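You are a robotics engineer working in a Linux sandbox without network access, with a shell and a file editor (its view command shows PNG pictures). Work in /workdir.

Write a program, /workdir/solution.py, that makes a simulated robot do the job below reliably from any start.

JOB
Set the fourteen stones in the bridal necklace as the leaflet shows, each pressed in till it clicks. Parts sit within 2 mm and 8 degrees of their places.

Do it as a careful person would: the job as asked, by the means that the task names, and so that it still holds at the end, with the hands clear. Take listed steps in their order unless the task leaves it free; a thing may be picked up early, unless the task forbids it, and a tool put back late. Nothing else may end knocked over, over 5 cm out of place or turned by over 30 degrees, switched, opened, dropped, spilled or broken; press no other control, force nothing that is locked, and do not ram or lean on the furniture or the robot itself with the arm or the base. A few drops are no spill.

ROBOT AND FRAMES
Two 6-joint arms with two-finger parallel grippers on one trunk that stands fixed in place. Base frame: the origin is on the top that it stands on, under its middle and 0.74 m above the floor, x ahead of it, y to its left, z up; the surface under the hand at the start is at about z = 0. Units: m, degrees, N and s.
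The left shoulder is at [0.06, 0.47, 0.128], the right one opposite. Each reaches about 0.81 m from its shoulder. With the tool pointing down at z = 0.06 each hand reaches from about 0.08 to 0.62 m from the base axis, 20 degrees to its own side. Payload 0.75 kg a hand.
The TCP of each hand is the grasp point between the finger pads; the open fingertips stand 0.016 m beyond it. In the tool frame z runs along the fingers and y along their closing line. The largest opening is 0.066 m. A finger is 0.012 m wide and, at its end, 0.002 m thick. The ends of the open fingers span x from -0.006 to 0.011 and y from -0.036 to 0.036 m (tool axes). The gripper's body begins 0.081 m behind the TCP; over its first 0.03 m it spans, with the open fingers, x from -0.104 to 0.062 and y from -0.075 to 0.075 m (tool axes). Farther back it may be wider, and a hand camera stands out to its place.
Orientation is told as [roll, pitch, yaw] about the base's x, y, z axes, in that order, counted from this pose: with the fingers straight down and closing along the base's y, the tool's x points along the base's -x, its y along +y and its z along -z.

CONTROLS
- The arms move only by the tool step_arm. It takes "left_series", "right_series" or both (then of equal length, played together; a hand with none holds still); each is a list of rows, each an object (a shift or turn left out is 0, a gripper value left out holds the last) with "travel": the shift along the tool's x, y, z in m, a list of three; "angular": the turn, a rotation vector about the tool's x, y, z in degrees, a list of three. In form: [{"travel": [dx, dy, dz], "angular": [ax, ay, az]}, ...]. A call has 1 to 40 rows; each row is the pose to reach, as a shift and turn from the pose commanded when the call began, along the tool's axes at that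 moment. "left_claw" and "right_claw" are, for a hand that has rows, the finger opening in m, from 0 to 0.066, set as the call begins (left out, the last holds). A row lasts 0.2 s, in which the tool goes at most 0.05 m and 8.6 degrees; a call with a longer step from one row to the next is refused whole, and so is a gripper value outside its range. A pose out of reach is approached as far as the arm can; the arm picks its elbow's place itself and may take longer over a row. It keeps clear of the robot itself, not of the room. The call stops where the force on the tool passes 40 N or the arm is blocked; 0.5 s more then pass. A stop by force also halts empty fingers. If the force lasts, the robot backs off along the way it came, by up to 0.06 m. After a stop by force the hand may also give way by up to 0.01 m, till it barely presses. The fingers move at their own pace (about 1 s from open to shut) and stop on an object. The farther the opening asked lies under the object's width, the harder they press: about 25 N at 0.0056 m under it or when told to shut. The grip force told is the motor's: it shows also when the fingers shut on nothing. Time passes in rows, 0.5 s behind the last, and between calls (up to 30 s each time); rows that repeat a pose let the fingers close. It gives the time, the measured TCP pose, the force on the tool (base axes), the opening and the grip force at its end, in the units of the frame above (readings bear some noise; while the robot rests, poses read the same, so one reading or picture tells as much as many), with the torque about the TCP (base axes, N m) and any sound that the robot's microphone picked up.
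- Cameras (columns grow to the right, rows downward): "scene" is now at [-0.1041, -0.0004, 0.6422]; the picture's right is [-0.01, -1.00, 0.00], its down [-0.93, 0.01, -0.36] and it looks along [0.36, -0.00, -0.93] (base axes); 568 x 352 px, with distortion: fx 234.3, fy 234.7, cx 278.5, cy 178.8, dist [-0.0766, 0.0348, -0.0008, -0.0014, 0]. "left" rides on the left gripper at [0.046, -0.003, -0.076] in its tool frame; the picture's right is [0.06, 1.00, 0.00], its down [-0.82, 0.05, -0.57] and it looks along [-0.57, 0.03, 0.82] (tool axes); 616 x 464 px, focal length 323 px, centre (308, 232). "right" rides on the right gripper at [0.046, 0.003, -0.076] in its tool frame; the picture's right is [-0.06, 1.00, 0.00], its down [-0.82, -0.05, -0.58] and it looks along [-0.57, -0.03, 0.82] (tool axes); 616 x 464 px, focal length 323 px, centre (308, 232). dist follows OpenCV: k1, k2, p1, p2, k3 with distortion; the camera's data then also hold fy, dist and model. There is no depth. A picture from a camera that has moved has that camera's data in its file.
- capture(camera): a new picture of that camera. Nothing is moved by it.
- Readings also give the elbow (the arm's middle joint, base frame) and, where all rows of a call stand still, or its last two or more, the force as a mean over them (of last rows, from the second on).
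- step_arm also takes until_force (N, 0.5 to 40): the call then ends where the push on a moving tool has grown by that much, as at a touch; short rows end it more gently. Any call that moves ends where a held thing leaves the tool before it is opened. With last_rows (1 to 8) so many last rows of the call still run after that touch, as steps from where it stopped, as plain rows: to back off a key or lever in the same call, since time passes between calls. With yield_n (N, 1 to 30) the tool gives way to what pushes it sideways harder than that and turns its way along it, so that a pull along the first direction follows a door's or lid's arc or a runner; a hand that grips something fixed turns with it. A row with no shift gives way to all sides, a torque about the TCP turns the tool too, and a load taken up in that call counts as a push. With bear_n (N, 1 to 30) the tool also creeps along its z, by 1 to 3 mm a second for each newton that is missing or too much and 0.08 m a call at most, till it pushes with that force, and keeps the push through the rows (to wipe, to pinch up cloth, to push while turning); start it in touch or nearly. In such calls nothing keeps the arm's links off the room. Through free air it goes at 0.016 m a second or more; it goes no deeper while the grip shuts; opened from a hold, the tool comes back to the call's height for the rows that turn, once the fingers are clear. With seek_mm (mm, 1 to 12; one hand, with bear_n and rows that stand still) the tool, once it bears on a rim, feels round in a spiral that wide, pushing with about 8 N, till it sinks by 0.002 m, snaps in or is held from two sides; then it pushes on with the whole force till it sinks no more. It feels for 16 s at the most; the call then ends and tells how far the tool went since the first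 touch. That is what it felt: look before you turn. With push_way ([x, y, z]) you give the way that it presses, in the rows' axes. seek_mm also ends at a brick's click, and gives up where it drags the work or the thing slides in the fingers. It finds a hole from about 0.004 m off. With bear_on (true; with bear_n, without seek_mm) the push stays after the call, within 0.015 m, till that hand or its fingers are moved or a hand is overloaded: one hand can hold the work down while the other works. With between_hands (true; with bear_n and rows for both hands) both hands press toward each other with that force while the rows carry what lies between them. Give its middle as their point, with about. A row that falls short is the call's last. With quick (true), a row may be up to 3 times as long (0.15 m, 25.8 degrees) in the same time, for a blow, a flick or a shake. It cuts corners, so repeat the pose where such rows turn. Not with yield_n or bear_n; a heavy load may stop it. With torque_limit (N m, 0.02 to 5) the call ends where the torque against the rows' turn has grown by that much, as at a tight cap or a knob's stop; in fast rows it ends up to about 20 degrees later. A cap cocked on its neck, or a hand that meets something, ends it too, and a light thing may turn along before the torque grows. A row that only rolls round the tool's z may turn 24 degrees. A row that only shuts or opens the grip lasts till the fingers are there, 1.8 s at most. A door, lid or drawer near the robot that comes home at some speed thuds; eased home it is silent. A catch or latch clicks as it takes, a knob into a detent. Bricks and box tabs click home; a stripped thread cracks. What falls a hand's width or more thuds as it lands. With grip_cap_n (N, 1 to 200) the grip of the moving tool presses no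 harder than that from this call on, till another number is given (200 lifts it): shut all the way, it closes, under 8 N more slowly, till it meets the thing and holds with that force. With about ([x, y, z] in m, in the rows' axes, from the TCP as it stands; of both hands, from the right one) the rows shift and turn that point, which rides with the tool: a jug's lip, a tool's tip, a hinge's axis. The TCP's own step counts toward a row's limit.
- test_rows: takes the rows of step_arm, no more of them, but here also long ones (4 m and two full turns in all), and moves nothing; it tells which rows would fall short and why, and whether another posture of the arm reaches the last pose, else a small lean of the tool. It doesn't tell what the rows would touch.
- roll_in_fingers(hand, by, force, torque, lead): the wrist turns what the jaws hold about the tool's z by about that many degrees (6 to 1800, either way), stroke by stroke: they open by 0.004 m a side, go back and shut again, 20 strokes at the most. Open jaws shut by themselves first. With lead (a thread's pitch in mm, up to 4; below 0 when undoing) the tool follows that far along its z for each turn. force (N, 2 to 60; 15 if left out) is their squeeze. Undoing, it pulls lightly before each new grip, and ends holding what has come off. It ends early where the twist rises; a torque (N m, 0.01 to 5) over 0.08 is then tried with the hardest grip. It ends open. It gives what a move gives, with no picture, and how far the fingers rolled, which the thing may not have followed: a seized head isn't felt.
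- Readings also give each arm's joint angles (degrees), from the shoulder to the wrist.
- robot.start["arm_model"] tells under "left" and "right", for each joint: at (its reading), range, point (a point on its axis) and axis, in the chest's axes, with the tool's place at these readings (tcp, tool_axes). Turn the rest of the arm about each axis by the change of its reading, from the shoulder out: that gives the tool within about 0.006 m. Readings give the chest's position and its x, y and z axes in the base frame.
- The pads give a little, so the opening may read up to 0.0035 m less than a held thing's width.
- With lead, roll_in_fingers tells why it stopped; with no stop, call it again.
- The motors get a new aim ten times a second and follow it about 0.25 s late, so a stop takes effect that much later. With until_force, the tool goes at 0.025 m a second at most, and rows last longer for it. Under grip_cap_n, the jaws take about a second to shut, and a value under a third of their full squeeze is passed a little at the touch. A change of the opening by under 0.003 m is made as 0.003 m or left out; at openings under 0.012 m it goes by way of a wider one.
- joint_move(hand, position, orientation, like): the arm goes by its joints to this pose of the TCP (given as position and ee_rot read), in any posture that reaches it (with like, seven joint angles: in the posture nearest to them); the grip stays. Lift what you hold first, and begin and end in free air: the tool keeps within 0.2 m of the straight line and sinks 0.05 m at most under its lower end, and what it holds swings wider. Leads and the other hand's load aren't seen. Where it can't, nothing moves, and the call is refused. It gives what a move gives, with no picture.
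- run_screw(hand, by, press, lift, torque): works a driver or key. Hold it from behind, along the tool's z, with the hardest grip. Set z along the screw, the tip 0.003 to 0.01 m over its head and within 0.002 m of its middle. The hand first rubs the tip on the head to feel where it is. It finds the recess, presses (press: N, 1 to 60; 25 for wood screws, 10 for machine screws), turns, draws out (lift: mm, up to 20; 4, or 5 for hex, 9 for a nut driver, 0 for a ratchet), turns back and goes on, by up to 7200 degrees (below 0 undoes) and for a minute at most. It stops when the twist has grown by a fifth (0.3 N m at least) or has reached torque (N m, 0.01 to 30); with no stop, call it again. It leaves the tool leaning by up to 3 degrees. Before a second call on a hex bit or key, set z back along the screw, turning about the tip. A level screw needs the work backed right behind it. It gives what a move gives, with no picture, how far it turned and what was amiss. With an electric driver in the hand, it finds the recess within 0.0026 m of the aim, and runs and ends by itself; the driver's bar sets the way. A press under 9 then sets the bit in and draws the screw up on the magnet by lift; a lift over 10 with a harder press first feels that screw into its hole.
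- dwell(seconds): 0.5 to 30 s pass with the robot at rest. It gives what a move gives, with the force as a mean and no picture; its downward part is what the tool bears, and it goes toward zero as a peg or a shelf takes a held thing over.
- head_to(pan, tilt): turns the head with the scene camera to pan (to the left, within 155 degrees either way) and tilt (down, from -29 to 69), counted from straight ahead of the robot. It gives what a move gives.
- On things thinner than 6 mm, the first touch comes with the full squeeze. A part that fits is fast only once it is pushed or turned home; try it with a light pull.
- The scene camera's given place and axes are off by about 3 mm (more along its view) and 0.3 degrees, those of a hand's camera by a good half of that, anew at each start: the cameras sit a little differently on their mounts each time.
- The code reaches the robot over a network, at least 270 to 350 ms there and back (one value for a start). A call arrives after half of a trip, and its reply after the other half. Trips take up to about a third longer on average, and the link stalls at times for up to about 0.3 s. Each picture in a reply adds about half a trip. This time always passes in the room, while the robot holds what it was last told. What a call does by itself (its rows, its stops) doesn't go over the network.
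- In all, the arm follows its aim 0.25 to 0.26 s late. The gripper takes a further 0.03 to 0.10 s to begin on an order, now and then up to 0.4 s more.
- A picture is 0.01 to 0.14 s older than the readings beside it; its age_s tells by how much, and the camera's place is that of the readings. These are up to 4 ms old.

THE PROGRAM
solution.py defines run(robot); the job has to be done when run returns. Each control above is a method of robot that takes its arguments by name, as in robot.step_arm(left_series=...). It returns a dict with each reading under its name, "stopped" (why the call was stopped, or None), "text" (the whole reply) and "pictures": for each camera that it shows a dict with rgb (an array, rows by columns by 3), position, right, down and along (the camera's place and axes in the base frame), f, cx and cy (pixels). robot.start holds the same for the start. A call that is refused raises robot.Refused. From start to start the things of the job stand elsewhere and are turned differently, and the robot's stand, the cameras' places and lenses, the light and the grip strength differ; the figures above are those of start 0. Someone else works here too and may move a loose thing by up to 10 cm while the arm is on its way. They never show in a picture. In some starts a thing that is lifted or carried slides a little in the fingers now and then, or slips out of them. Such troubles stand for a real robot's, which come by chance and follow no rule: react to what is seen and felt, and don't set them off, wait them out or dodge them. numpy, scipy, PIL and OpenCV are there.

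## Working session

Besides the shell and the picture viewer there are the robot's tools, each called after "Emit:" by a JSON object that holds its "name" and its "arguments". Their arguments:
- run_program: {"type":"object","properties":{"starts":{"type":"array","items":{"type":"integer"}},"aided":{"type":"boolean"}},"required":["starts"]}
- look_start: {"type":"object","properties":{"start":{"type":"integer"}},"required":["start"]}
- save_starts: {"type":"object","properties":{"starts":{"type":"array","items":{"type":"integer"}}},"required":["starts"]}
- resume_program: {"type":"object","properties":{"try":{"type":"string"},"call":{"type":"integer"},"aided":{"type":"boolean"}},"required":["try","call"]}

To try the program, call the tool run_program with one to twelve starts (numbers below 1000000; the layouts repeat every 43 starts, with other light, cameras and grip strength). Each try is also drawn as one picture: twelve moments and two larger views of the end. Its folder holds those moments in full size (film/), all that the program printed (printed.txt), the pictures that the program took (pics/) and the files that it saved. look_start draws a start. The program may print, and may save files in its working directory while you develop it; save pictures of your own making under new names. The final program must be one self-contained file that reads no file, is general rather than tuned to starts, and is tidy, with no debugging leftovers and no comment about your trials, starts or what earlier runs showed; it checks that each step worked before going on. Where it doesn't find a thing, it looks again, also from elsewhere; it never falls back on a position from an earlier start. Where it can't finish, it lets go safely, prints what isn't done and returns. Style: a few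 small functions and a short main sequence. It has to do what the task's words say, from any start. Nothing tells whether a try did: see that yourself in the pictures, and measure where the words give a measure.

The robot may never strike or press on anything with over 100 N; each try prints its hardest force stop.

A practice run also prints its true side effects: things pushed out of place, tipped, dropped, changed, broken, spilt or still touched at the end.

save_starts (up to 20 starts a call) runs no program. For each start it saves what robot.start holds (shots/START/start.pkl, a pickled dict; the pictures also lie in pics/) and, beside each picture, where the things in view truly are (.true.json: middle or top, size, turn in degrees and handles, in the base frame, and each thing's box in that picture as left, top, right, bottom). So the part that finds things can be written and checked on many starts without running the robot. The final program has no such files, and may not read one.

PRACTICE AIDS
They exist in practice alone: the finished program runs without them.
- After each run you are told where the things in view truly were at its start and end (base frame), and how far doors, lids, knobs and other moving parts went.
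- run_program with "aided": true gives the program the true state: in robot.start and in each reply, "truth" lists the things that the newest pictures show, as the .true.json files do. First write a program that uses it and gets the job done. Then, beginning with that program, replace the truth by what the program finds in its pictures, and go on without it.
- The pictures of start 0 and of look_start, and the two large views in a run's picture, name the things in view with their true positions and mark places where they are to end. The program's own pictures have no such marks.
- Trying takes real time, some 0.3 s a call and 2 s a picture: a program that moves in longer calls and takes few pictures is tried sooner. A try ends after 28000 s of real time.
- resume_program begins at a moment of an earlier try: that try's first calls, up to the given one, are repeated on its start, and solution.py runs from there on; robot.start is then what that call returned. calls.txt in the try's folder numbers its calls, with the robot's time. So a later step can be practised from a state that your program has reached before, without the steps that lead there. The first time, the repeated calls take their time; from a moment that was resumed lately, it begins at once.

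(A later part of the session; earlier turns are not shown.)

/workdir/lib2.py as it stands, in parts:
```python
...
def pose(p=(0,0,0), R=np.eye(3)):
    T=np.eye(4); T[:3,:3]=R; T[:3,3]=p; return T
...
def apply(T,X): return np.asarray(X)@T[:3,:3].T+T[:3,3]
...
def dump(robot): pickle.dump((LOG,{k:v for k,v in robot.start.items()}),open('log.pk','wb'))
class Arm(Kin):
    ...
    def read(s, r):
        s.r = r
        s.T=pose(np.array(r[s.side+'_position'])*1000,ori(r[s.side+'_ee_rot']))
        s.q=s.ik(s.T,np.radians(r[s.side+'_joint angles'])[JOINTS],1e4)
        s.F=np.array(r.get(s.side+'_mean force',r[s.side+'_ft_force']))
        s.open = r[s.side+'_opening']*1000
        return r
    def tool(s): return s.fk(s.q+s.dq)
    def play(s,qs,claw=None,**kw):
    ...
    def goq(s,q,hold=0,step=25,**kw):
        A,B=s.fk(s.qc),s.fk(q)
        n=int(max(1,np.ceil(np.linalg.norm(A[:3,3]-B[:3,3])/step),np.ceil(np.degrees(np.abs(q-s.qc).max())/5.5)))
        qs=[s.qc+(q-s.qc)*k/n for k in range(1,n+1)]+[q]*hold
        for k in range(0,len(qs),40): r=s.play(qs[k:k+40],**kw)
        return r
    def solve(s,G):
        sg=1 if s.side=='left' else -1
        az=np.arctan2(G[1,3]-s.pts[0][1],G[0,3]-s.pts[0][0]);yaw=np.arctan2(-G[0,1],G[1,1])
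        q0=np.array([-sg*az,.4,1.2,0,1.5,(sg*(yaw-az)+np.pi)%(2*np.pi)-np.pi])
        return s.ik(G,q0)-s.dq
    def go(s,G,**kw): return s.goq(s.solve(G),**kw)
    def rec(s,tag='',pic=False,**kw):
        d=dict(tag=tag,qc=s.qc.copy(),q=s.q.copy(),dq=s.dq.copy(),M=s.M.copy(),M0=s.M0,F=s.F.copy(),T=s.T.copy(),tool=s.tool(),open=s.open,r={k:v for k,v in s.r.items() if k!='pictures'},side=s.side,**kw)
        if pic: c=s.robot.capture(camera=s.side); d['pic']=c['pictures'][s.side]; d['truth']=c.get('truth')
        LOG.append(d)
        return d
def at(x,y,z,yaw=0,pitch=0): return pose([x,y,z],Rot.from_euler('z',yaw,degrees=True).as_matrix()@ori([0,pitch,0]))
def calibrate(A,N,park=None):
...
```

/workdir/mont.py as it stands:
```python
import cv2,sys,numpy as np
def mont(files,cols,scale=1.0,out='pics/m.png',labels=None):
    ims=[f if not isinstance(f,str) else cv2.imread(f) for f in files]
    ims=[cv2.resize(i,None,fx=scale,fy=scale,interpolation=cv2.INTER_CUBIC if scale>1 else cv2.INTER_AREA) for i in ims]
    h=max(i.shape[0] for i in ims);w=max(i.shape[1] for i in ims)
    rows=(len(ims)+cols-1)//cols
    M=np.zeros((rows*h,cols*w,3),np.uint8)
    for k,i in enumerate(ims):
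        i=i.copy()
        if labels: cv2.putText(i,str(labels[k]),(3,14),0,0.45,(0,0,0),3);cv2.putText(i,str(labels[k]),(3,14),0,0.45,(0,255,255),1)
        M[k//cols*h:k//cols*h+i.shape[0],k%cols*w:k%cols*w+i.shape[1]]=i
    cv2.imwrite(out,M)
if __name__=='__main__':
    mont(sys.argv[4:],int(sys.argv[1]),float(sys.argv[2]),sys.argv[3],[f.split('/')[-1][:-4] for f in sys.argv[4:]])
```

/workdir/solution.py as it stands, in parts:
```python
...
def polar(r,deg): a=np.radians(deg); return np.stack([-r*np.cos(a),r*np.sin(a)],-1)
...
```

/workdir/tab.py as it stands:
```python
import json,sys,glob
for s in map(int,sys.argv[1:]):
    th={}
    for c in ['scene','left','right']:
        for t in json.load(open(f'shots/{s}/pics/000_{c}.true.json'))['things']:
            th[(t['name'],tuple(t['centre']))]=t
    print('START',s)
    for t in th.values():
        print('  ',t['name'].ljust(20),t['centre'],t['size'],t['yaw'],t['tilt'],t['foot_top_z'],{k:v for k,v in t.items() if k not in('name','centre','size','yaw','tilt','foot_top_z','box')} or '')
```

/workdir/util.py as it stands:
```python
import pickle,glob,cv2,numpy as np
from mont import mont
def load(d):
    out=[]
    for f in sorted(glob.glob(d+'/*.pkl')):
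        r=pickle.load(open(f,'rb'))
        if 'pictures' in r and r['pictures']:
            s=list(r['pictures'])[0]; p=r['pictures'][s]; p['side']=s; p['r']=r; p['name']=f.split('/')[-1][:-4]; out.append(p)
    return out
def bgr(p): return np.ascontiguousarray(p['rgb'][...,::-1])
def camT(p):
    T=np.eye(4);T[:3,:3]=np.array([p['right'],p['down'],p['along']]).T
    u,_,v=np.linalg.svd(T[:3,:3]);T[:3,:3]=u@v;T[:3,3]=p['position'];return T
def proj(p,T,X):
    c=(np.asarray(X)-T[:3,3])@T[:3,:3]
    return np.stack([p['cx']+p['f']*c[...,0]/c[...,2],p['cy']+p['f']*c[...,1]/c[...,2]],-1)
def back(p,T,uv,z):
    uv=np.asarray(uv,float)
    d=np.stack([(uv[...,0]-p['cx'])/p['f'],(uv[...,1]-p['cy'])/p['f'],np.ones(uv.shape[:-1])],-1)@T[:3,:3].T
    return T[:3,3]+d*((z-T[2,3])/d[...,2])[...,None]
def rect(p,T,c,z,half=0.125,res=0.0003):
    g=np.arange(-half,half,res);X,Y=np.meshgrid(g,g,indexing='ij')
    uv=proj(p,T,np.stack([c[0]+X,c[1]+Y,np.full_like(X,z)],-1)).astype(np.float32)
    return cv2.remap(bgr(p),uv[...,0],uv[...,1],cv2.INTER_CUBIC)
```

View /workdir/pics/m.png

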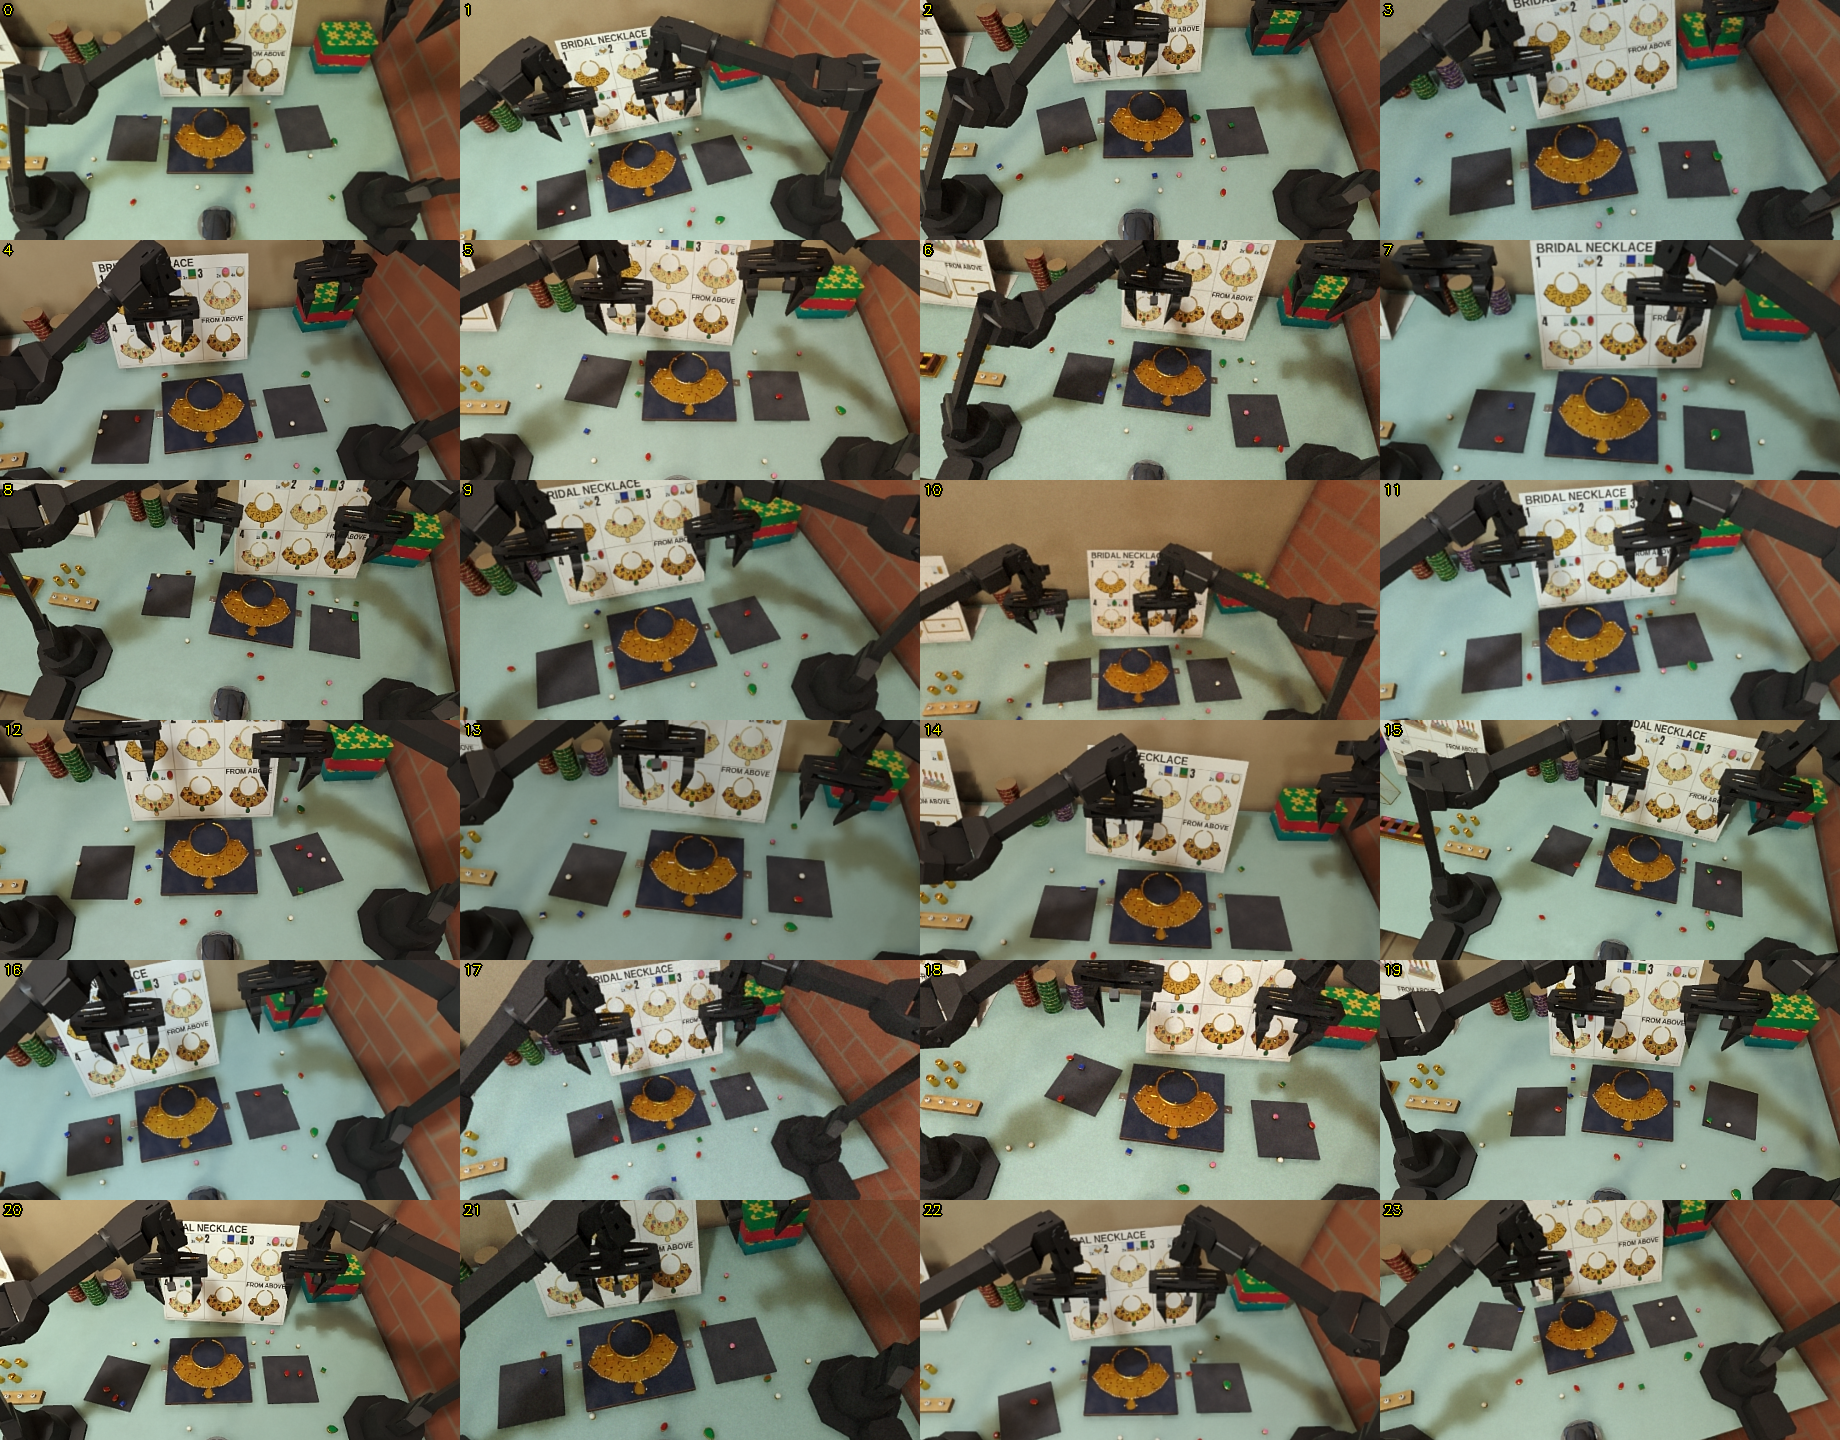

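```bash
cd /workdir; python3 tab.py 3 | grep -E "stone|neck"; python3 - <<'E'
s=open('lib2.py').read()
s+='''
PLAY=np.radians([.28,.8,.3,.3,.15,.3])
def reach(A,G,step=25,hold=0,**kw):
    if not hasattr(A,'mid'): A.mid=np.radians([0,-1.1,0,.5,0,0])
    q=A.solve(G);e=q-A.q;q0=A.q.copy()
    qc=np.where(np.abs(e)>np.radians([.04,.04,.06,.15,.12,.3]),q+A.mid+.9*PLAY*np.sign(e),A.qc)
    r=A.goq(qc,step=step,hold=hold,**kw)
    d=A.q-q0
    if not r['stopped']: A.mid=np.where(np.abs(d)>np.radians(.1),A.qc-A.q-.9*PLAY*np.sign(d),A.mid)
    return G[:3,3]-A.tool()[:3,3]
def short(r,side):
    return ' | '.join(l for l in r['text'].split('\\n') if not l.startswith(('left_','right_','chest','head','left joints','right joints','time')))
'''
open('lib3.py','w').write(s)
E
cat lib3.py > solution.py; cat >> solution.py <<'E'
def stone(r,name,c):
    L=[t for t in r['truth'] if name in t['name']]
    if not L: return None
    t=min(L,key=lambda t:np.linalg.norm(np.array(t['centre'][:2])*1000-c[:2]))
    return np.r_[np.array(t['centre'])*1000,t['yaw'],t['tilt']]
def run(robot):
    L=Arm(robot,'left'); R=Arm(robot,'right')
    L.go(at(300,400,220))
    N=pose([372.6,-30,0]);A=R
    calibrate(A,N)
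    for name,c,yaw,slot,off in JOBS:
        c=np.array(c,float)
        reach(A,at(*c[:2],90,yaw),claw=34);d=A.rec('over',True)
        t=stone(d,name,c);print('==',name,t,off)
        g=t[:2]+2.5*np.array([np.cos(np.radians(yaw)),np.sin(np.radians(yaw))]);z=c[2]+17.2+4
        for h in(30,15,7,2.5,0): print('  pick',h,reach(A,at(*g,z+h,yaw)),A.F)
        A.rec('pre',True)
        A.goq(A.qc,claw=0,hold=5);A.rec('grip',True);print('open',A.open,A.tool()[:3,3])
        reach(A,at(*g,90,yaw))
        s=apply(N,[*slot,0])
        reach(A,at(s[0]+2.5,s[1],90));reach(A,at(s[0]+2.5,s[1],62));d=A.rec('slot',True)
        t=stone(d,name,s);rel=t[:3]-A.tool()[:3,3];print('rel',rel,t)
        g=s[:2]-rel[:2]+off;z=17+6.3-rel[2]
        for h in(14,8,4,2): print('  put',h,reach(A,at(*g,z+h)),A.F)
        d=A.rec('put',True);print(' at',stone(d,name,s)-np.r_[s,0,0])
        r=A.play([A.qc]*3,bear_n=25,seek_mm=5);print(short(r,A.side),A.F,A.tool()[:3,3]-[*g,z])
        d=A.rec('seek',True);print(' at',stone(d,name,s)-np.r_[s,0,0])
        r=A.goq(A.qc,claw=26,hold=3);print(short(r,A.side),A.F,A.tool()[:3,3]-[*g,z])
        reach(A,at(*g,70));d=A.rec('after',True);print(' end',stone(d,name,s)-np.r_[s,0,0])
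    dump(robot)
E
```

```text
   green square stone   [0.173, -0.082, 0.006] [0.014, 0.014, 0.012] 11.0 0 [0.0, 0.013] 
   blue square stone    [0.186, 0.354, 0.006] [0.014, 0.014, 0.012] 178.0 0 [0.0, 0.013] 
   blue square stone    [0.332, 0.375, 0.006] [0.014, 0.014, 0.012] -51.0 0 [0.0, 0.013] 
   white pearl stone    [0.161, -0.135, 0.006] [0.014, 0.014, 0.012] -105.0 0 [0.0, 0.013] 
   white pearl stone    [0.255, -0.289, 0.012] [0.014, 0.014, 0.012] 175.0 0 [0.006, 0.019] 
   white pearl stone    [0.457, 0.133, 0.006] [0.014, 0.014, 0.012] 140.0 0 [0.0, 0.013] 
   white pearl stone    [0.284, 0.144, 0.012] [0.014, 0.014, 0.012] 60.0 0 [0.006, 0.019] 
   pink round stone     [0.144, -0.051, 0.006] [0.014, 0.014, 0.012] -93.0 0 [0.0, 0.013] 
   pink round stone     [0.171, -0.392, 0.006] [0.014, 0.014, 0.012] 123.0 0 [0.0, 0.013] 
   red oval stone       [0.29, -0.306, 0.012] [0.014, 0.021, 0.012] 76.0 0 [0.006, 0.019] 
   red oval stone       [0.464, 0.307, 0.006] [0.014, 0.021, 0.012] -157.0 0 [0.0, 0.013] 
   red oval stone       [0.39, -0.22, 0.006] [0.014, 0.021, 0.012] -164.0 0 [0.0, 0.013] 
   red oval stone       [0.087, 0.014, 0.006] [0.014, 0.021, 0.012] -44.0 0 [0.0, 0.013] 
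   green pear stone     [0.273, -0.38, 0.012] [0.021, 0.03, 0.012] -67.0 0 [0.006, 0.019] 
   bridal necklace      [0.323, -0.03, 0.015] [0.223, 0.212, 0.006] -90.0 0 [0.012, 0.018] 
```

```bash
cd /workdir; cat >> solution.py <<'E'
JOBS=[('green square',(173,-82,0),11,polar(73,0),(1.5,0)),
('pearl',(161,-135,0),0,polar(73,-26),(0,2)),
('pearl',(255,-289,6),0,polar(73,26),(-3,0)),
('pink',(144,-51,0),0,polar(107,-39),(2,-2)),
('oval',(290,-306,6),-14,polar(107,-13),(-1.5,1.5)),
('oval',(390,-220,0),-74,polar(107,13),(0,0)),
('pear stone',(273,-380,6),23,np.array([-138.2,0]),(1.5,1.5))]
E
```

```text
(no output)
```

Emit:
{"name": "run_program", "arguments": {"starts": [3], "aided": true}}

```text
start 3: the program ran to its end; ended at 344 s after 179 calls; force stops 0; side effects: none; picture: runs/011_start3/film.png
truly, at the start (base frame, m): green square stone middle [0.173, -0.082, 0.006], turned 11.0 degrees; blue square stone middle [0.186, 0.354, 0.006], turned 178.0 degrees; blue square stone middle [0.332, 0.375, 0.006], turned -51.0 degrees; white pearl stone middle [0.161, -0.135, 0.006], turned -105.0 degrees; white pearl stone middle [0.255, -0.289, 0.012], turned 175.0 degrees; white pearl stone middle [0.457, 0.133, 0.006], turned 140.0 degrees; white pearl stone middle [0.284, 0.144, 0.012], turned 60.0 degrees; pink round stone middle [0.144, -0.051, 0.006], turned -93.0 degrees; pink round stone middle [0.171, -0.392, 0.006], turned 123.0 degrees; red oval stone middle [0.29, -0.306, 0.012], turned 76.0 degrees; red oval stone middle [0.464, 0.307, 0.006], turned -157.0 degrees; red oval stone middle [0.39, -0.22, 0.006], turned -164.0 degrees; red oval stone middle [0.087, 0.014, 0.006], turned -44.0 degrees; green pear stone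 middle [0.273, -0.38, 0.012], turned -67.0 degrees; bridal necklace middle [0.323, -0.03, 0.015], turned -90.0 degrees; bead mat middle [0.31, 0.216, 0.003], turned -88.0 degrees
truly, at the end (base frame, m): green square stone middle [0.301, -0.029, 0.022], turned 0.0 degrees; blue square stone middle [0.186, 0.354, 0.006], turned 178.0 degrees; blue square stone middle [0.332, 0.375, 0.006], turned -51.0 degrees; white pearl stone middle [0.308, -0.061, 0.02], turned -106.0 degrees; white pearl stone middle [0.457, 0.133, 0.006], turned 140.0 degrees; white pearl stone middle [0.284, 0.144, 0.012], turned 60.0 degrees; pink round stone middle [0.29, -0.096, 0.022], turned -92.0 degrees; pink round stone middle [0.171, -0.392, 0.006], turned 123.0 degrees; red oval stone middle [0.269, -0.053, 0.022], turned 87.0 degrees; red oval stone middle [0.464, 0.307, 0.006], turned -157.0 degrees; red oval stone middle [0.27, -0.005, 0.022], turned -93.0 degrees; red oval stone middle [0.087, 0.014, 0.006], turned -44.0 degrees; green pear stone middle [0.236, -0.029, 0.022], turned -91.0 degrees; bridal necklace middle [0.324, -0.03, 0.015], turned -91.0 degrees; roller ball middle [0.24, 0.495, 0.018], turned 0.0 degrees; roller ball middle [0.24, 0.535, 0.018], turned 0.0 degrees
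     3.  ]
 [0.68 0.37 5.64] [-0.15  7.55 -2.62]
 end [  0.55   1.34  22.   -90.     0.  ]
== oval [ 290. -306.   12.   76.    0.] (-1.5, 1.5)
  pick 30 [0.41 0.17 1.44] [-0.3 -0.1  0.8]
  pick 15 [-1.2  -1.72  0.27] [0.6 1.4 1.4]
  pick 7 [-0.88  0.69  0.28] [ 0.5 -0.4  1.2]
  pick 2.5 [-0.15  0.26  0.41] [0.6 0.2 0.4]
  pick 0 [ 0.46 -0.65  0.12] [0.4 0.  2.2]
open 12.4 [ 292.   -305.96   26.66]
rel [ -3.38  -0.94 -15.99] [269. -53.  48.  90.   0.]
  put 14 [-0.79  0.41 -0.87] [0.7 0.6 1.7]
  put 8 [-0.27 -0.63 -0.36] [0.7 0.9 1.5]
  put 4 [ 0.09 -0.37 -0.35] [0.9 0.6 0.9]
  put 2 [-0.47  0.6   0.82] [-0.4  0.2  1. ]
 at [-0.34  0.07 25.   91.    0.  ]
the right tool went since the first touch: [0.0, 0.0017, 0.0] [ 0.47 -2.03  9.11] [ 0.91  1.38 -2.87]
 at [ 0.66  2.07 21.   90.    1.  ]
 [-0.06 -0.45  1.92] [-4.82  4.82 -3.41]
 end [ 0.66  1.07 22.   88.    0.  ]
== oval [ 390. -220.    6. -164.    0.] (0, 0)
  pick 30 [ 1.53 -1.98  2.32] [0.2 0.2 1.7]
  pick 15 [-0.91  0.3  -0.58] [0.5 0.  1.7]
  pick 7 [ 1.39 -1.94  0.59] [1.4 0.9 0.2]
  pick 2.5 [-0.36 -1.   -0.38] [0.2 0.7 1.6]
  pick 0 [ 0.68 -1.13 -0.02] [ 0.1 -0.3  1.9]
open 12.4 [ 389.18 -220.77   20.3 ]
rel [  0.42  -1.36 -17.16] [272.  -6.  47. -90.   1.]
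  put 14 [ 0.13 -0.23  0.09] [0.9 0.3 1.6]
  put 8 [-0.63 -0.06 -0.51] [0.7 0.9 0.8]
  put 4 [-0.22  1.41  2.28] [0.4 0.6 1.2]
  put 2 [ 1.62  0.53 -0.02] [-1.7 -4.8  0.6]
 at [ -2.34  -0.07  27.   -90.     0.  ]
the right tool went since the first touch: [-0.0018, -0.0023, -0.0002] [ 2.62 -2.21  8.82] [-1.14 -0.25 -3.  ]
 at [ -0.34  -1.07  21.   -92.     3.  ]
 [ 1.02 -1.71  2.65] [-36.07  15.71 -10.38]
 end [ -0.34  -0.07  22.   -93.     0.  ]
== pear stone [ 273. -380.   12.  -67.    0.] (1.5, 1.5)
  pick 30 [ 2.36 -1.07  3.14] [-0.2 -0.1  0.8]
  pick 15 [-1.22 -0.33  0.61] [ 0.8 -0.3  1.4]
  pick 7 [-0.73 -0.6   0.37] [ 0.8 -0.5  0.6]
  pick 2.5 [ 0.07 -1.35 -0.25] [0.4 0.2 1. ]
  pick 0 [ 1.28 -0.31  0.06] [0.6 0.  1. ]
open 20.0 [ 273.97 -379.12   26.04]
rel [ -1.4   -2.21 -15.8 ] [238. -29.  50. -90.   0.]
  put 14 [-0.93  0.85  0.71] [ 0.2 -0.3  1.2]
  put 8 [0.23 0.6  1.12] [-0.4  0.2  0.2]
  put 4 [0.63 1.18 1.32] [-1.6 -2.7 -0.3]
  put 2 [-1.59 -0.67 -0.65] [-1.1 -4.2  0. ]
 at [  2.6   2.   27.  -90.    0. ]
the right tool went since the first touch: [-0.0015, -0.0048, -0.0041] [-0.17 -1.01  8.73] [ 1.38 -0.19 -4.55]
 at [  2.6   2.   22.  -89.    8. ]
 [ 0.57 -3.42  7.38] [ 0.39  1.71 -4.62]
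 end [  1.6   1.   22.  -91.    0. ]
```

```bash
cd /workdir; cat runs/011_start3/printed.txt | cut -c1-420
```

```text
cal 248 [-6.4   0.25  2.54  0.34 -1.21 -1.6 ]
    [-0.16  0.34 -0.06 -0.76  1.56 -0.96 -0.12  0.09 -0.15] 0.7805960887615306
cal 191 [-0.9   0.17  1.15  0.23  0.02 -0.05]
    [-0.35  0.17  0.24 -0.66  1.52 -1.2   0.07  1.04  0.44] 0.9994671474986916
cal 214 [-2.44  0.68  1.06 -0.02  0.01 -0.19]
    [-0.37  0.64 -0.49 -0.7   1.74 -1.24  1.37 -0.58  0.22] 1.7551201037859283
cal 146 [-0.78  0.7   0.07  0.23  0.16 -0.07]
    [-0.31  0.72 -0.57 -0.75  1.76 -1.21  1.33 -0.96 -0.15] 1.9430666379888888
cal 204 [-0.18  0.11  0.18  0.09  0.06  0.04]
    [-0.31  0.69 -0.52 -0.74  1.72 -1.22  1.28 -0.99 -0.09] 2.0279875392884894
== green square [173. -82.   6.  11.   0.] (1.5, 0)
  pick 30 [-0.75  1.24  0.88] [0.6 0.9 1.9]
  pick 15 [-0.96  0.81 -0.24] [-0.6 -0.4  0.1]
  pick 7 [-0.86 -0.08 -1.11] [0.4 0.5 0.4]
  pick 2.5 [-0.62  0.83  0.61] [-0.5  0.9  1.9]
  pick 0 [-0.59  0.46  0.75] [0.6 0.6 0.9]
open 13.2 [176.04 -81.99  20.26]
rel [ -3.17  -0.9  -14.22] [298. -28.  51.   0.   0.]
  put 14 [ 0.47 -0.25 -0.59] [-0.1  0.2  1.3]
  put 8 [-0.74  0.02 -0.09] [1.  0.5 1.9]
  put 4 [-0.66  1.59  0.18] [0.6 1.  1.1]
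  put 2 [ 1.12 -0.25 -0.49] [-1.7 -4.6  0. ]
 at [ 0.4  1.  27.   0.   1. ]
the right tool went since the first touch: [-0.0002, -0.0036, -0.0007] [ 0.14 -1.68  8.74] [-1.07 -2.11 -3.91]
 at [ 1.4 -2.  21.   1.   2. ]
 [0.86 1.49 0.94] [-0.39 -1.38 -3.35]
 end [ 1.4 -1.  22.   1.   0. ]
== pearl [ 161. -135.    6. -105.    0.] (0, 2)
  pick 30 [2.22 2.89 1.34] [-0.8  0.3  1.6]
  pick 15 [0.96 0.14 0.14] [-0.8  0.6  1.4]
  pick 7 [ 0.6  -1.4  -0.31] [-0.3  1.1  1. ]
  pick 2.5 [ 0.86 -0.46  0.68] [-0.5 -0.5  0.9]
  pick 0 [ 0.96 -0.2   0.1 ] [0.2 0.3 2.3]
open 12.4 [ 162.53 -134.75   20.89]
rel [ -3.02  -0.24 -13.55] [ 307.  -60.   52. -105.    1.]
  put 14 [-1.66  0.66 -1.2 ] [0.6 0.6 1.4]
  put 8 [-0.99  1.9   0.21] [1.1 1.  1.1]
  put 4 [-0.3   1.98 -1.8 ] [-2.2 -3.1  0.2]
  put 2 [-1.89 -0.51 -0.63] [-0.5 -0.4  1.4]
 at [   2.01    2.     26.   -105.      1.  ]
the right tool went since the first touch: [-0.0023, -0.0043, -0.0037] | heard: snap | stopped in row 3 (right hand): it sank and bears again, or is held from two sides; the commanded pose is now the measured one [ 0.13 -0.14  9.67] [ 0.54 -2.35 -3.61]
 at [   1.01   -1.     20.   -105.      0.  ]
 [0.88 1.33 1.11] [ 0.73 -1.28 -3.27]
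 end [   1.01   -1.     20.   -105.      0.  ]
== pearl [ 255. -289.   12.  175.    0.] (-3, 0)
  pick 30 [2.31 1.71 3.18] [-0.2  0.7  0.6]
  pick 15 [-0.89 -1.64 -0.92] [0.1 0.1 2.2]
  pick 7 [ 0.83 -0.53  0.22] [0.1 0.1 1.9]
  pick 2.5 [-0.85  0.95  1.24] [-0.1  0.   1.2]
  pick 0 [-0.97  0.1  -1.07] [1.3 0.2 1.2]
open 12.4 [ 258.68 -288.48   28.45]
rel [ -5.16   0.29 -15.77] [305.   5.  45. 175.   0.]
  put 14 [ 0.85 -0.56 -0.86] [ 3.   6.4 -1.3]
  put 8 [-0.86  1.24 -3.7 ] [1.1 0.2 1.6]
  put 4 [-0.35  0.43 -1.93] [0.9 1.1 0.8]
  put 2 [ 0.49 -0.21  0.58] [-1.5 -3.4  0.3]
 at [ -2.99  -0.    25.   175.     0.  ]
the right tool went since the first touch: [0.004, -0.0017, -0.0051] | heard: snap | stopped in row 3 (right hand): it sank and bears again, or is held from two sides; the commanded pose is now the measured one [-0.26 -0.67  9.29] [ 3.87 -0.55 -4.57]
 at [  1.01  -1.    20.   168.     0.  ]
 [0.38 0.93 0.39] [ 3.87 -0.55 -4.57]
 end [  1.01  -1.    20.   168.     0.  ]
== pink [144. -51.   6. -93.   0.] (2, -2)
  pick 30 [-1.04  0.68  0.04] [-0.6  0.6  1.2]
  pick 15 [-0.79 -0.03  0.96] [0.3 0.  0.8]
  pick 7 [-0.65  0.35  0.34] [-0.1  0.4  1.8]
  pick 2.5 [-0.52  0.4   0.71] [0.  1.  0.5]
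  pick 0 [-0.77  0.06 -0.48] [-0.1  0.2  0.7]
open 12.4 [147.17 -50.96  19.73]
rel [ -4.66  -1.35 -12.06] [289. -96.  51. -92.   0.]
  put 14 [ 1.66 -2.59 -0.15] [1.2 0.8 2.1]
  put 8 [-0.81  0.49  0.05] [0.  0.4 1.3]
  put 4 [-0.3   1.03 -0.45] [ 1.1 -0.4  0.7]
  put 2 [-0.2   0.93  0.05] [-0.7 -1.1  1.1]
 at [  2.55  -2.66  25.   -93.     0.  ]
the right tool went since the first touch: [-0.0023, 0.004, -0.0023] [-0.2  -2.48  9.92] [-1.34  4.33 -1.85]
 at [  0.55   2.34  22.   -93.     3.  ]
 [0.68 0.37 5.64] [-0.15  7.55 -2.62]
 end [  0.55   1.34  22.   -90.     0.  ]
== oval [ 290. -306.   12.   76.    0.] (-1.5, 1.5)
  pick 30 [0.41 0.17 1.44] [-0.3 -0.1  0.8]
  pick 15 [-1.2  -1.72  0.27] [0.6 1.4 1.4]
  pick 7 [-0.88  0.69  0.28] [ 0.5 -0.4  1.2]
  pick 2.5 [-0.15  0.26  0.41] [0.6 0.2 0.4]
  pick 0 [ 0.46 -0.65  0.12] [0.4 0.  2.2]
open 12.4 [ 292.   -305.96   26.66]
rel [ -3.38  -0.94 -15.99] [269. -53.  48.  90.   0.]
  put 14 [-0.79  0.41 -0.87] [0.7 0.6 1.7]
  put 8 [-0.27 -0.63 -0.36] [0.7 0.9 1.5]
  put 4 [ 0.09 -0.37 -0.35] [0.9 0.6 0.9]
  put 2 [-0.47  0.6   0.82] [-0.4  0.2  1. ]
 at [-0.34  0.07 25.   91.    0.  ]
the right tool went since the first touch: [0.0, 0.0017, 0.0] [ 0.47 -2.03  9.11] [ 0.91  1.38 -2.87]
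 at [ 0.66  2.07 21.   90.    1.  ]
 [-0.06 -0.45  1.92] [-4.82  4.82 -3.41]
 end [ 0.66  1.07 22.   88.    0.  ]
== oval [ 390. -220.    6. -164.    0.] (0, 0)
  pick 30 [ 1.53 -1.98  2.32] [0.2 0.2 1.7]
  pick 15 [-0.91  0.3  -0.58] [0.5 0.  1.7]
  pick 7 [ 1.39 -1.94  0.59] [1.4 0.9 0.2]
  pick 2.5 [-0.36 -1.   -0.38] [0.2 0.7 1.6]
  pick 0 [ 0.68 -1.13 -0.02] [ 0.1 -0.3  1.9]
open 12.4 [ 389.18 -220.77   20.3 ]
rel [  0.42  -1.36 -17.16] [272.  -6.  47. -90.   1.]
  put 14 [ 0.13 -0.23  0.09] [0.9 0.3 1.6]
  put 8 [-0.63 -0.06 -0.51] [0.7 0.9 0.8]
  put 4 [-0.22  1.41  2.28] [0.4 0.6 1.2]
  put 2 [ 1.62  0.53 -0.02] [-1.7 -4.8  0.6]
 at [ -2.34  -0.07  27.   -90.     0.  ]
the right tool went since the first touch: [-0.0018, -0.0023, -0.0002] [ 2.62 -2.21  8.82] [-1.14 -0.25 -3.  ]
 at [ -0.34  -1.07  21.   -92.     3.  ]
 [ 1.02 -1.71  2.65] [-36.07  15.71 -10.38]
 end [ -0.34  -0.07  22.   -93.     0.  ]
== pear stone [ 273. -380.   12.  -67.    0.] (1.5, 1.5)
  pick 30 [ 2.36 -1.07  3.14] [-0.2 -0.1  0.8]
  pick 15 [-1.22 -0.33  0.61] [ 0.8 -0.3  1.4]
  pick 7 [-0.73 -0.6   0.37] [ 0.8 -0.5  0.6]
  pick 2.5 [ 0.07 -1.35 -0.25] [0.4 0.2 1. ]
  pick 0 [ 1.28 -0.31  0.06] [0.6 0.  1. ]
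open 20.0 [ 273.97 -379.12   26.04]
rel [ -1.4   -2.21 -15.8 ] [238. -29.  50. -90.   0.]
  put 14 [-0.93  0.85  0.71] [ 0.2 -0.3  1.2]
  put 8 [0.23 0.6  1.12] [-0.4  0.2  0.2]
  put 4 [0.63 1.18 1.32] [-1.6 -2.7 -0.3]
  put 2 [-1.59 -0.67 -0.65] [-1.1 -4.2  0. ]
 at [  2.6   2.   27.  -90.    0. ]
the right tool went since the first touch: [-0.0015, -0.0048, -0.0041] [-0.17 -1.01  8.73] [ 1.38 -0.19 -4.55]
 at [  2.6   2.   22.  -89.    8. ]
 [ 0.57 -3.42  7.38] [ 0.39  1.71 -4.62]
 end [  1.6   1.   22.  -91.    0. ]
```

```bash
cd /workdir; tail -75 runs/011_start3/calls.txt | tr '\n' ';'; python3 -c "
import pickle
from util import *
np.set_printoptions(precision=2,suppress=True,linewidth=200)
LOG,start=pickle.load(open('runs/011_start3/log.pk','rb'))
I=[i for i,l in enumerate(LOG) if l['tag'] in('put','seek','after')]
mont([bgr(LOG[i]['pic'])[70:250,215:395] for i in I],6,1.7,'pics/m.png',[str(i)+LOG[i]['tag'] for i in I])
for i in I: print(i,LOG[i]['tag'],np.degrees(LOG[i]['q']),LOG[i]['r']['right_position'],LOG[i]['r']['right_ee_rot'],LOG[i]['r']['right_wrist_torque'],LOG[i]['r']['time'])
print(LOG[I[-5]]['r']['text'])
"
```

```text
105 200.4 s step_arm;106 201.8 s step_arm;107 202.2 s capture;108 205.1 s step_arm;109 205.4 s capture;110 206.9 s step_arm;111 208.0 s step_arm;112 209.1 s step_arm;113 210.1 s step_arm;114 211.2 s step_arm;115 211.6 s capture;116 214.3 s step_arm;117 214.6 s capture;118 216.3 s step_arm;119 219.4 s step_arm;120 220.7 s step_arm;121 221.1 s capture;122 222.4 s step_arm;123 223.5 s step_arm;124 224.6 s step_arm;125 225.6 s step_arm;126 226.0 s capture;127 243.8 s step_arm;128 244.2 s capture;129 246.3 s step_arm;130 247.6 s step_arm;131 248.0 s capture;132 250.9 s step_arm;133 251.3 s capture;134 253.0 s step_arm;135 254.1 s step_arm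;136 255.3 s step_arm;137 256.4 s step_arm;138 257.5 s step_arm;139 257.9 s capture;140 260.6 s step_arm;141 261.0 s capture;142 262.9 s step_arm;143 265.9 s step_arm;144 267.1 s step_arm;145 267.5 s capture;146 268.8 s step_arm;147 269.8 s step_arm;148 270.9 s step_arm;149 272.2 s step_arm;150 272.6 s capture;151 290.9 s step_arm;152 291.4 s capture;153 293.5 s step_arm;154 295.0 s step_arm;155 295.4 s capture;156 299.7 s step_arm;157 300.1 s capture;158 301.6 s step_arm;159 302.8 s step_arm;160 303.9 s step_arm;161 305.0 s step_arm;162 306.1 s step_arm;163 306.5 s capture;164 309.2 s step_arm;165 309.6 s capture;166 311.2 s step_arm;167 315.1 s step_arm;168 316.4 s step_arm;169 316.7 s capture;170 318.0 s step_arm;171 319.1 s step_arm;172 320.2 s step_arm;173 321.4 s step_arm;174 321.7 s capture;175 339.8 s step_arm;176 340.1 s capture;177 342.2 s step_arm;178 343.6 s step_arm;179 344.0 s capture;9 put [61.38 34.45 74.69  0.99 69.21 62.  ] [0.3007, -0.0226, 0.0436] [1.9, 0.0, -1.0] [0.0, -0.03, -0.02] 53.5
10 seek [60.84 33.01 78.6   2.1  64.5  60.22] [0.3009, -0.025, 0.0374] [4.3, -0.3, -0.3] [0.02, 0.04, 0.06] 72.1
11 after [60.98 33.25 71.91  1.   74.01 62.33] [0.3031, -0.0253, 0.068] [1.2, 0.4, -1.7] [-0.03, -0.01, -0.02] 76.8
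16 put [58.83 29.83 82.94  0.7  64.82 59.79] [0.3098, -0.0531, 0.0429] [2.4, -0.7, -1.3] [0.02, 0.01, 0.06] 100.3
17 seek [58.83 29.38 85.01  0.61 62.6  59.59] [0.3085, -0.056, 0.0367] [2.9, -1.1, -1.1] [-0.31, 0.18, 0.03] 107.8
18 after [59.29 26.84 80.56  0.62 69.41 59.6 ] [0.3067, -0.0511, 0.0796] [3.0, -1.1, -0.6] [0.03, 0.03, -0.05] 111.7
23 put [62.46 40.46 63.73  0.99 73.78 63.27] [0.306, 0.0085, 0.0444] [2.2, -0.1, -1.1] [0.02, -0.04, 0.04] 136.6
24 seek [61.61 39.89 65.99  2.1  70.51 61.21] [0.3105, 0.0077, 0.0386] [4.1, 0.0, -0.3] [-0.03, 0.02, 0.03] 152.9
25 after [62.4  38.87 60.14  0.51 79.14 63.68] [0.3076, 0.007, 0.0775] [1.9, -0.4, -1.4] [0.04, 0.02, 0.02] 156.6
30 put [57.78 23.17 94.72  0.92 60.42 58.89] [0.2945, -0.0931, 0.0403] [1.9, -0.2, -1.6] [-0.03, 0.03, 0.03] 179.9
31 seek [58.2  25.51 91.64  1.18 63.52 59.11] [0.2929, -0.0877, 0.0364] [-0.1, 1.2, -1.5] [-0.19, 0.08, 0.04] 198.0
32 after [58.15 21.35 91.96  1.14 65.2  59.12] [0.2922, -0.0898, 0.0673] [1.8, 0.1, -1.5] [-0.02, 0.02, -0.03] 201.8
37 put [63.63 27.74 86.32  0.6  64.32 64.11] [0.2681, -0.0464, 0.0437] [1.7, -0.3, -0.8] [0.01, 0.01, -0.02] 225.6
38 seek [64.07 28.69 85.55 -0.37 64.59 65.28] [0.2685, -0.0443, 0.0396] [0.9, -0.8, -1.1] [-0.19, 0.05, 0.0] 243.8
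39 after [64.17 25.58 84.69  1.06 68.83 64.32] [0.2609, -0.0474, 0.0692] [1.2, 0.5, -0.6] [0.02, -0.02, -0.03] 247.6
44 put [66.23 35.47 72.37  1.2  70.8  66.95] [0.2633, 0.001, 0.0461] [1.7, 0.5, -1.1] [0.04, -0.03, -0.01] 272.2
45 seek [66.75 35.21 73.86 -0.28 68.58 70.23] [0.2637, 0.0013, 0.0411] [2.1, -1.1, -3.5] [-0.14, -0.03, 0.05] 290.9
46 after [69.15 34.42 70.19  1.11 73.98 67.5 ] [0.2397, 0.0116, 0.0664] [1.7, 0.4, 1.3] [0.02, -0.03, -0.01] 295.0
51 put [68.49 29.31 83.36  0.54 65.17 69.21] [0.2358, -0.0199, 0.0451] [2.2, -0.3, -1.0] [0.01, 0.02, -0.03] 321.4
52 seek [68.55 29.   85.4   0.32 62.29 68.72] [0.2356, -0.0208, 0.038] [3.2, -1.0, -0.4] [-0.05, 0.07, 0.03] 339.8
53 after [65.7  26.87 81.12  0.23 70.14 68.93] [0.2573, -0.0318, 0.0763] [1.8, -0.5, -3.4] [0.05, -0.01, 0.01] 343.6
time: 290.9
left_position: [0.3003, 0.3986, 0.2214]
left_ee_rot: [-0.9, 0.2, 0.0]
left_ft_force: [1.4, -1.0, 0.5]
left_mean force: [0.89, -0.52, 0.73]
left_wrist_torque: [0.03, 0.05, 0.02]
left_opening: 0.0659
left_finger_force: 0.1
left_joint angles: [15.8, -20.6, 0.0, 112.2, 0.9, 88.3, 15.7]
left_elbow: [0.0121, 0.483, 0.4298]
right_position: [0.2637, 0.0013, 0.0411]
right_ee_rot: [2.1, -1.1, -3.5]
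right_ft_force: [4.3, -11.9, 11.0]
right_mean force: [2.62, -2.21, 8.82]
right_wrist_torque: [-0.14, -0.03, 0.05]
right_opening: 0.0122
right_finger_force: 32.8
right_joint angles: [66.7, 35.2, 0.0, 73.9, -0.3, 68.6, 70.2]
right_elbow: [0.148, -0.2659, 0.3391]
right joints allow a turn about the tool's z of: [100.0, -240.0]
the right tool went since the first touch: [-0.0018, -0.0023, -0.0002]
chest position: [0.0001, 0.0, 0.1279]
chest axes: [[1.0, 0.0, 0.0001], [0.0, 1.0, 0.0], [-0.0001, 0.0, 1.0]]
head pan, tilt: [-9.5, 60.6]
```

View /workdir/pics/m.png

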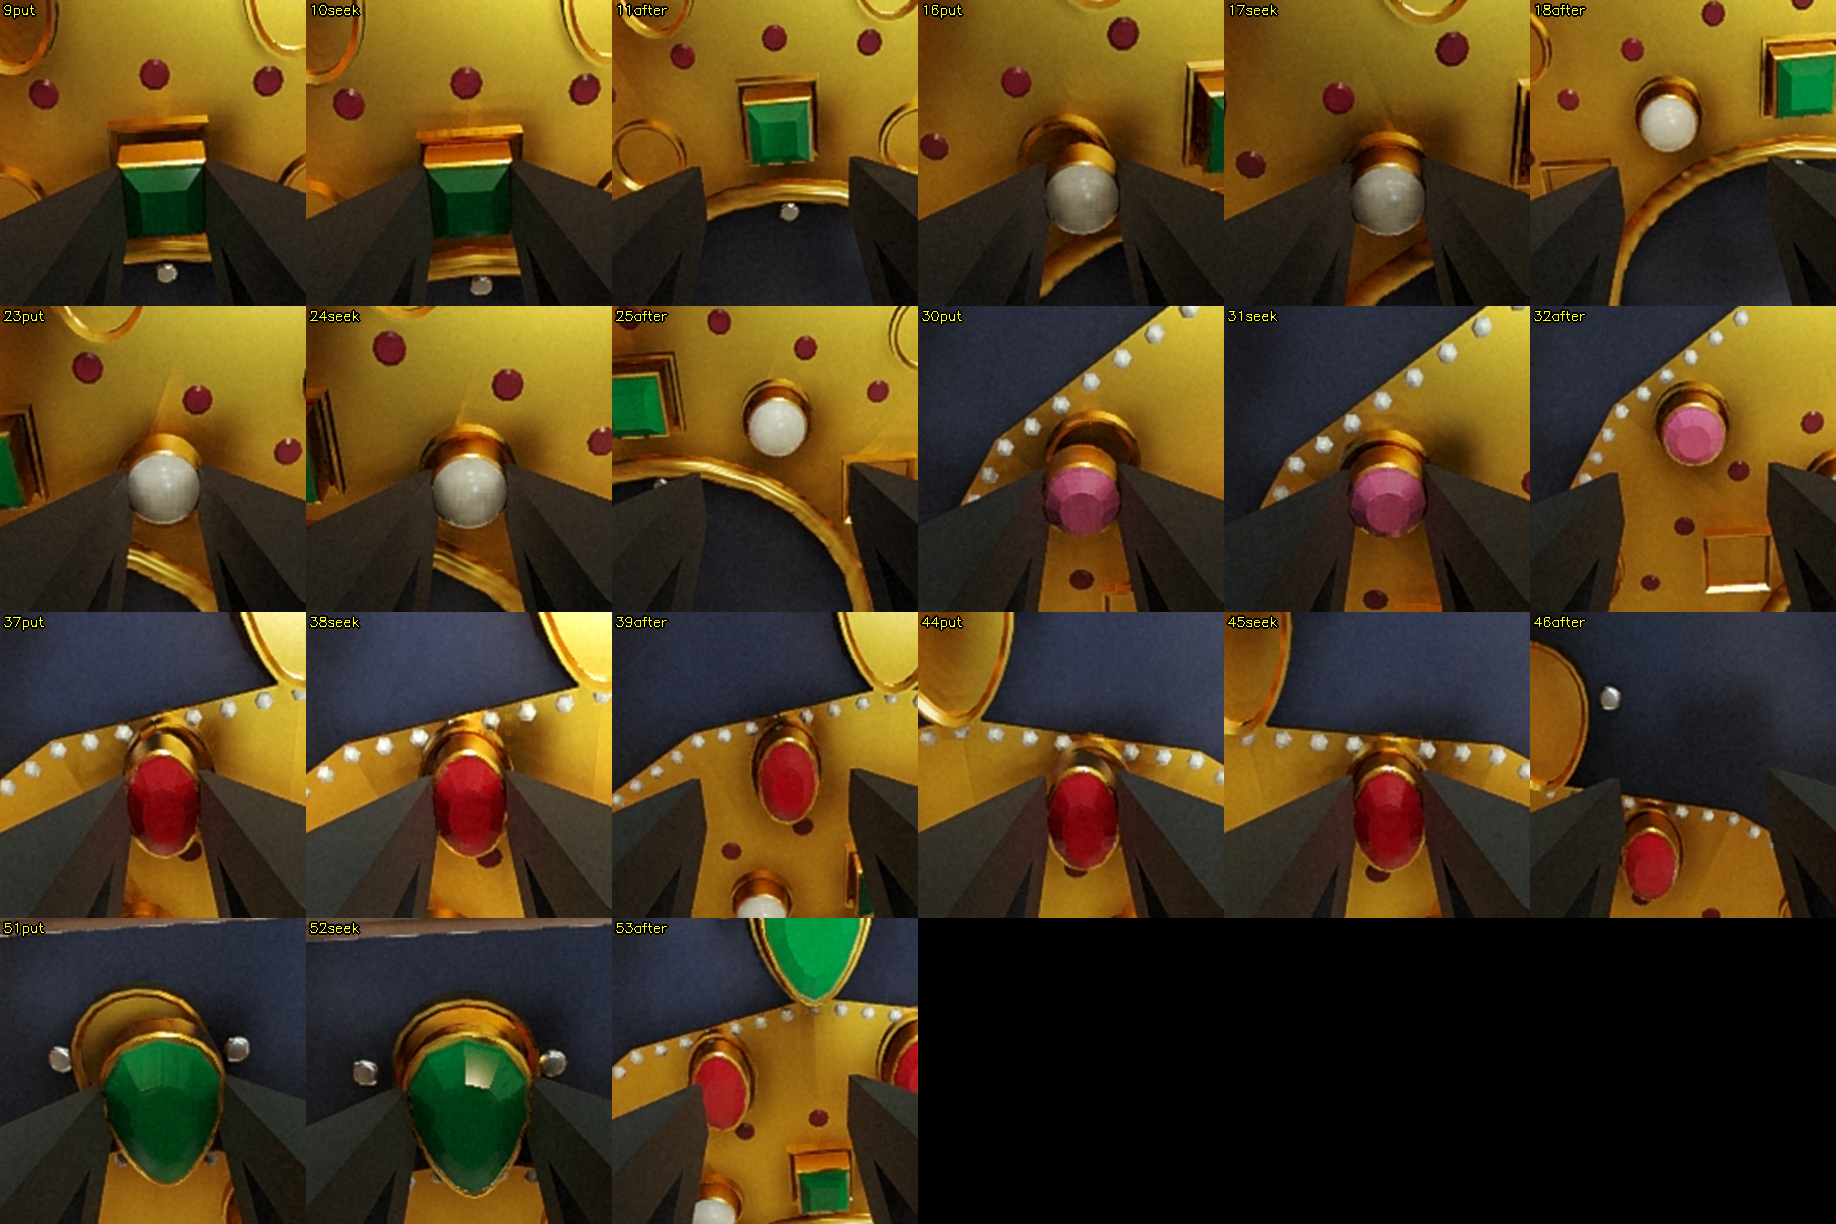

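```bash
cd /workdir; cat lib3.py > solution.py; cat >> solution.py <<'E'
def run(robot):
    L=Arm(robot,'left'); R=Arm(robot,'right')
    L.go(at(300,400,220));A=R
    rng=np.random.default_rng(0)
    A.go(at(290,-30,90));A.go(at(290,-30,70),hold=2);q0=A.qc.copy();A.rec('0')
    for k in range(4): A.play([A.qc]);A.rec('still')
    for j in (0,3,4,2,1):
        for d in [.1]*8+[-.1]*12 if j!=1 else [.2]*4+[-.2]*12:
            q=A.qc.copy();q[j]+=np.radians(d);A.play([q]);A.rec('j%d'%j)
    for rows in (1,4):
        for k in range(20):
            q=q0+np.radians(rng.uniform(-1,1,6)*[.7,1.3,.7,.7,.7,.7]);a=A.qc.copy()
            A.play([a+(q-a)*(i+1)/rows for i in range(rows)]);A.rec('r%d'%rows)
    dump(robot)
E
```

```text
(no output)
```

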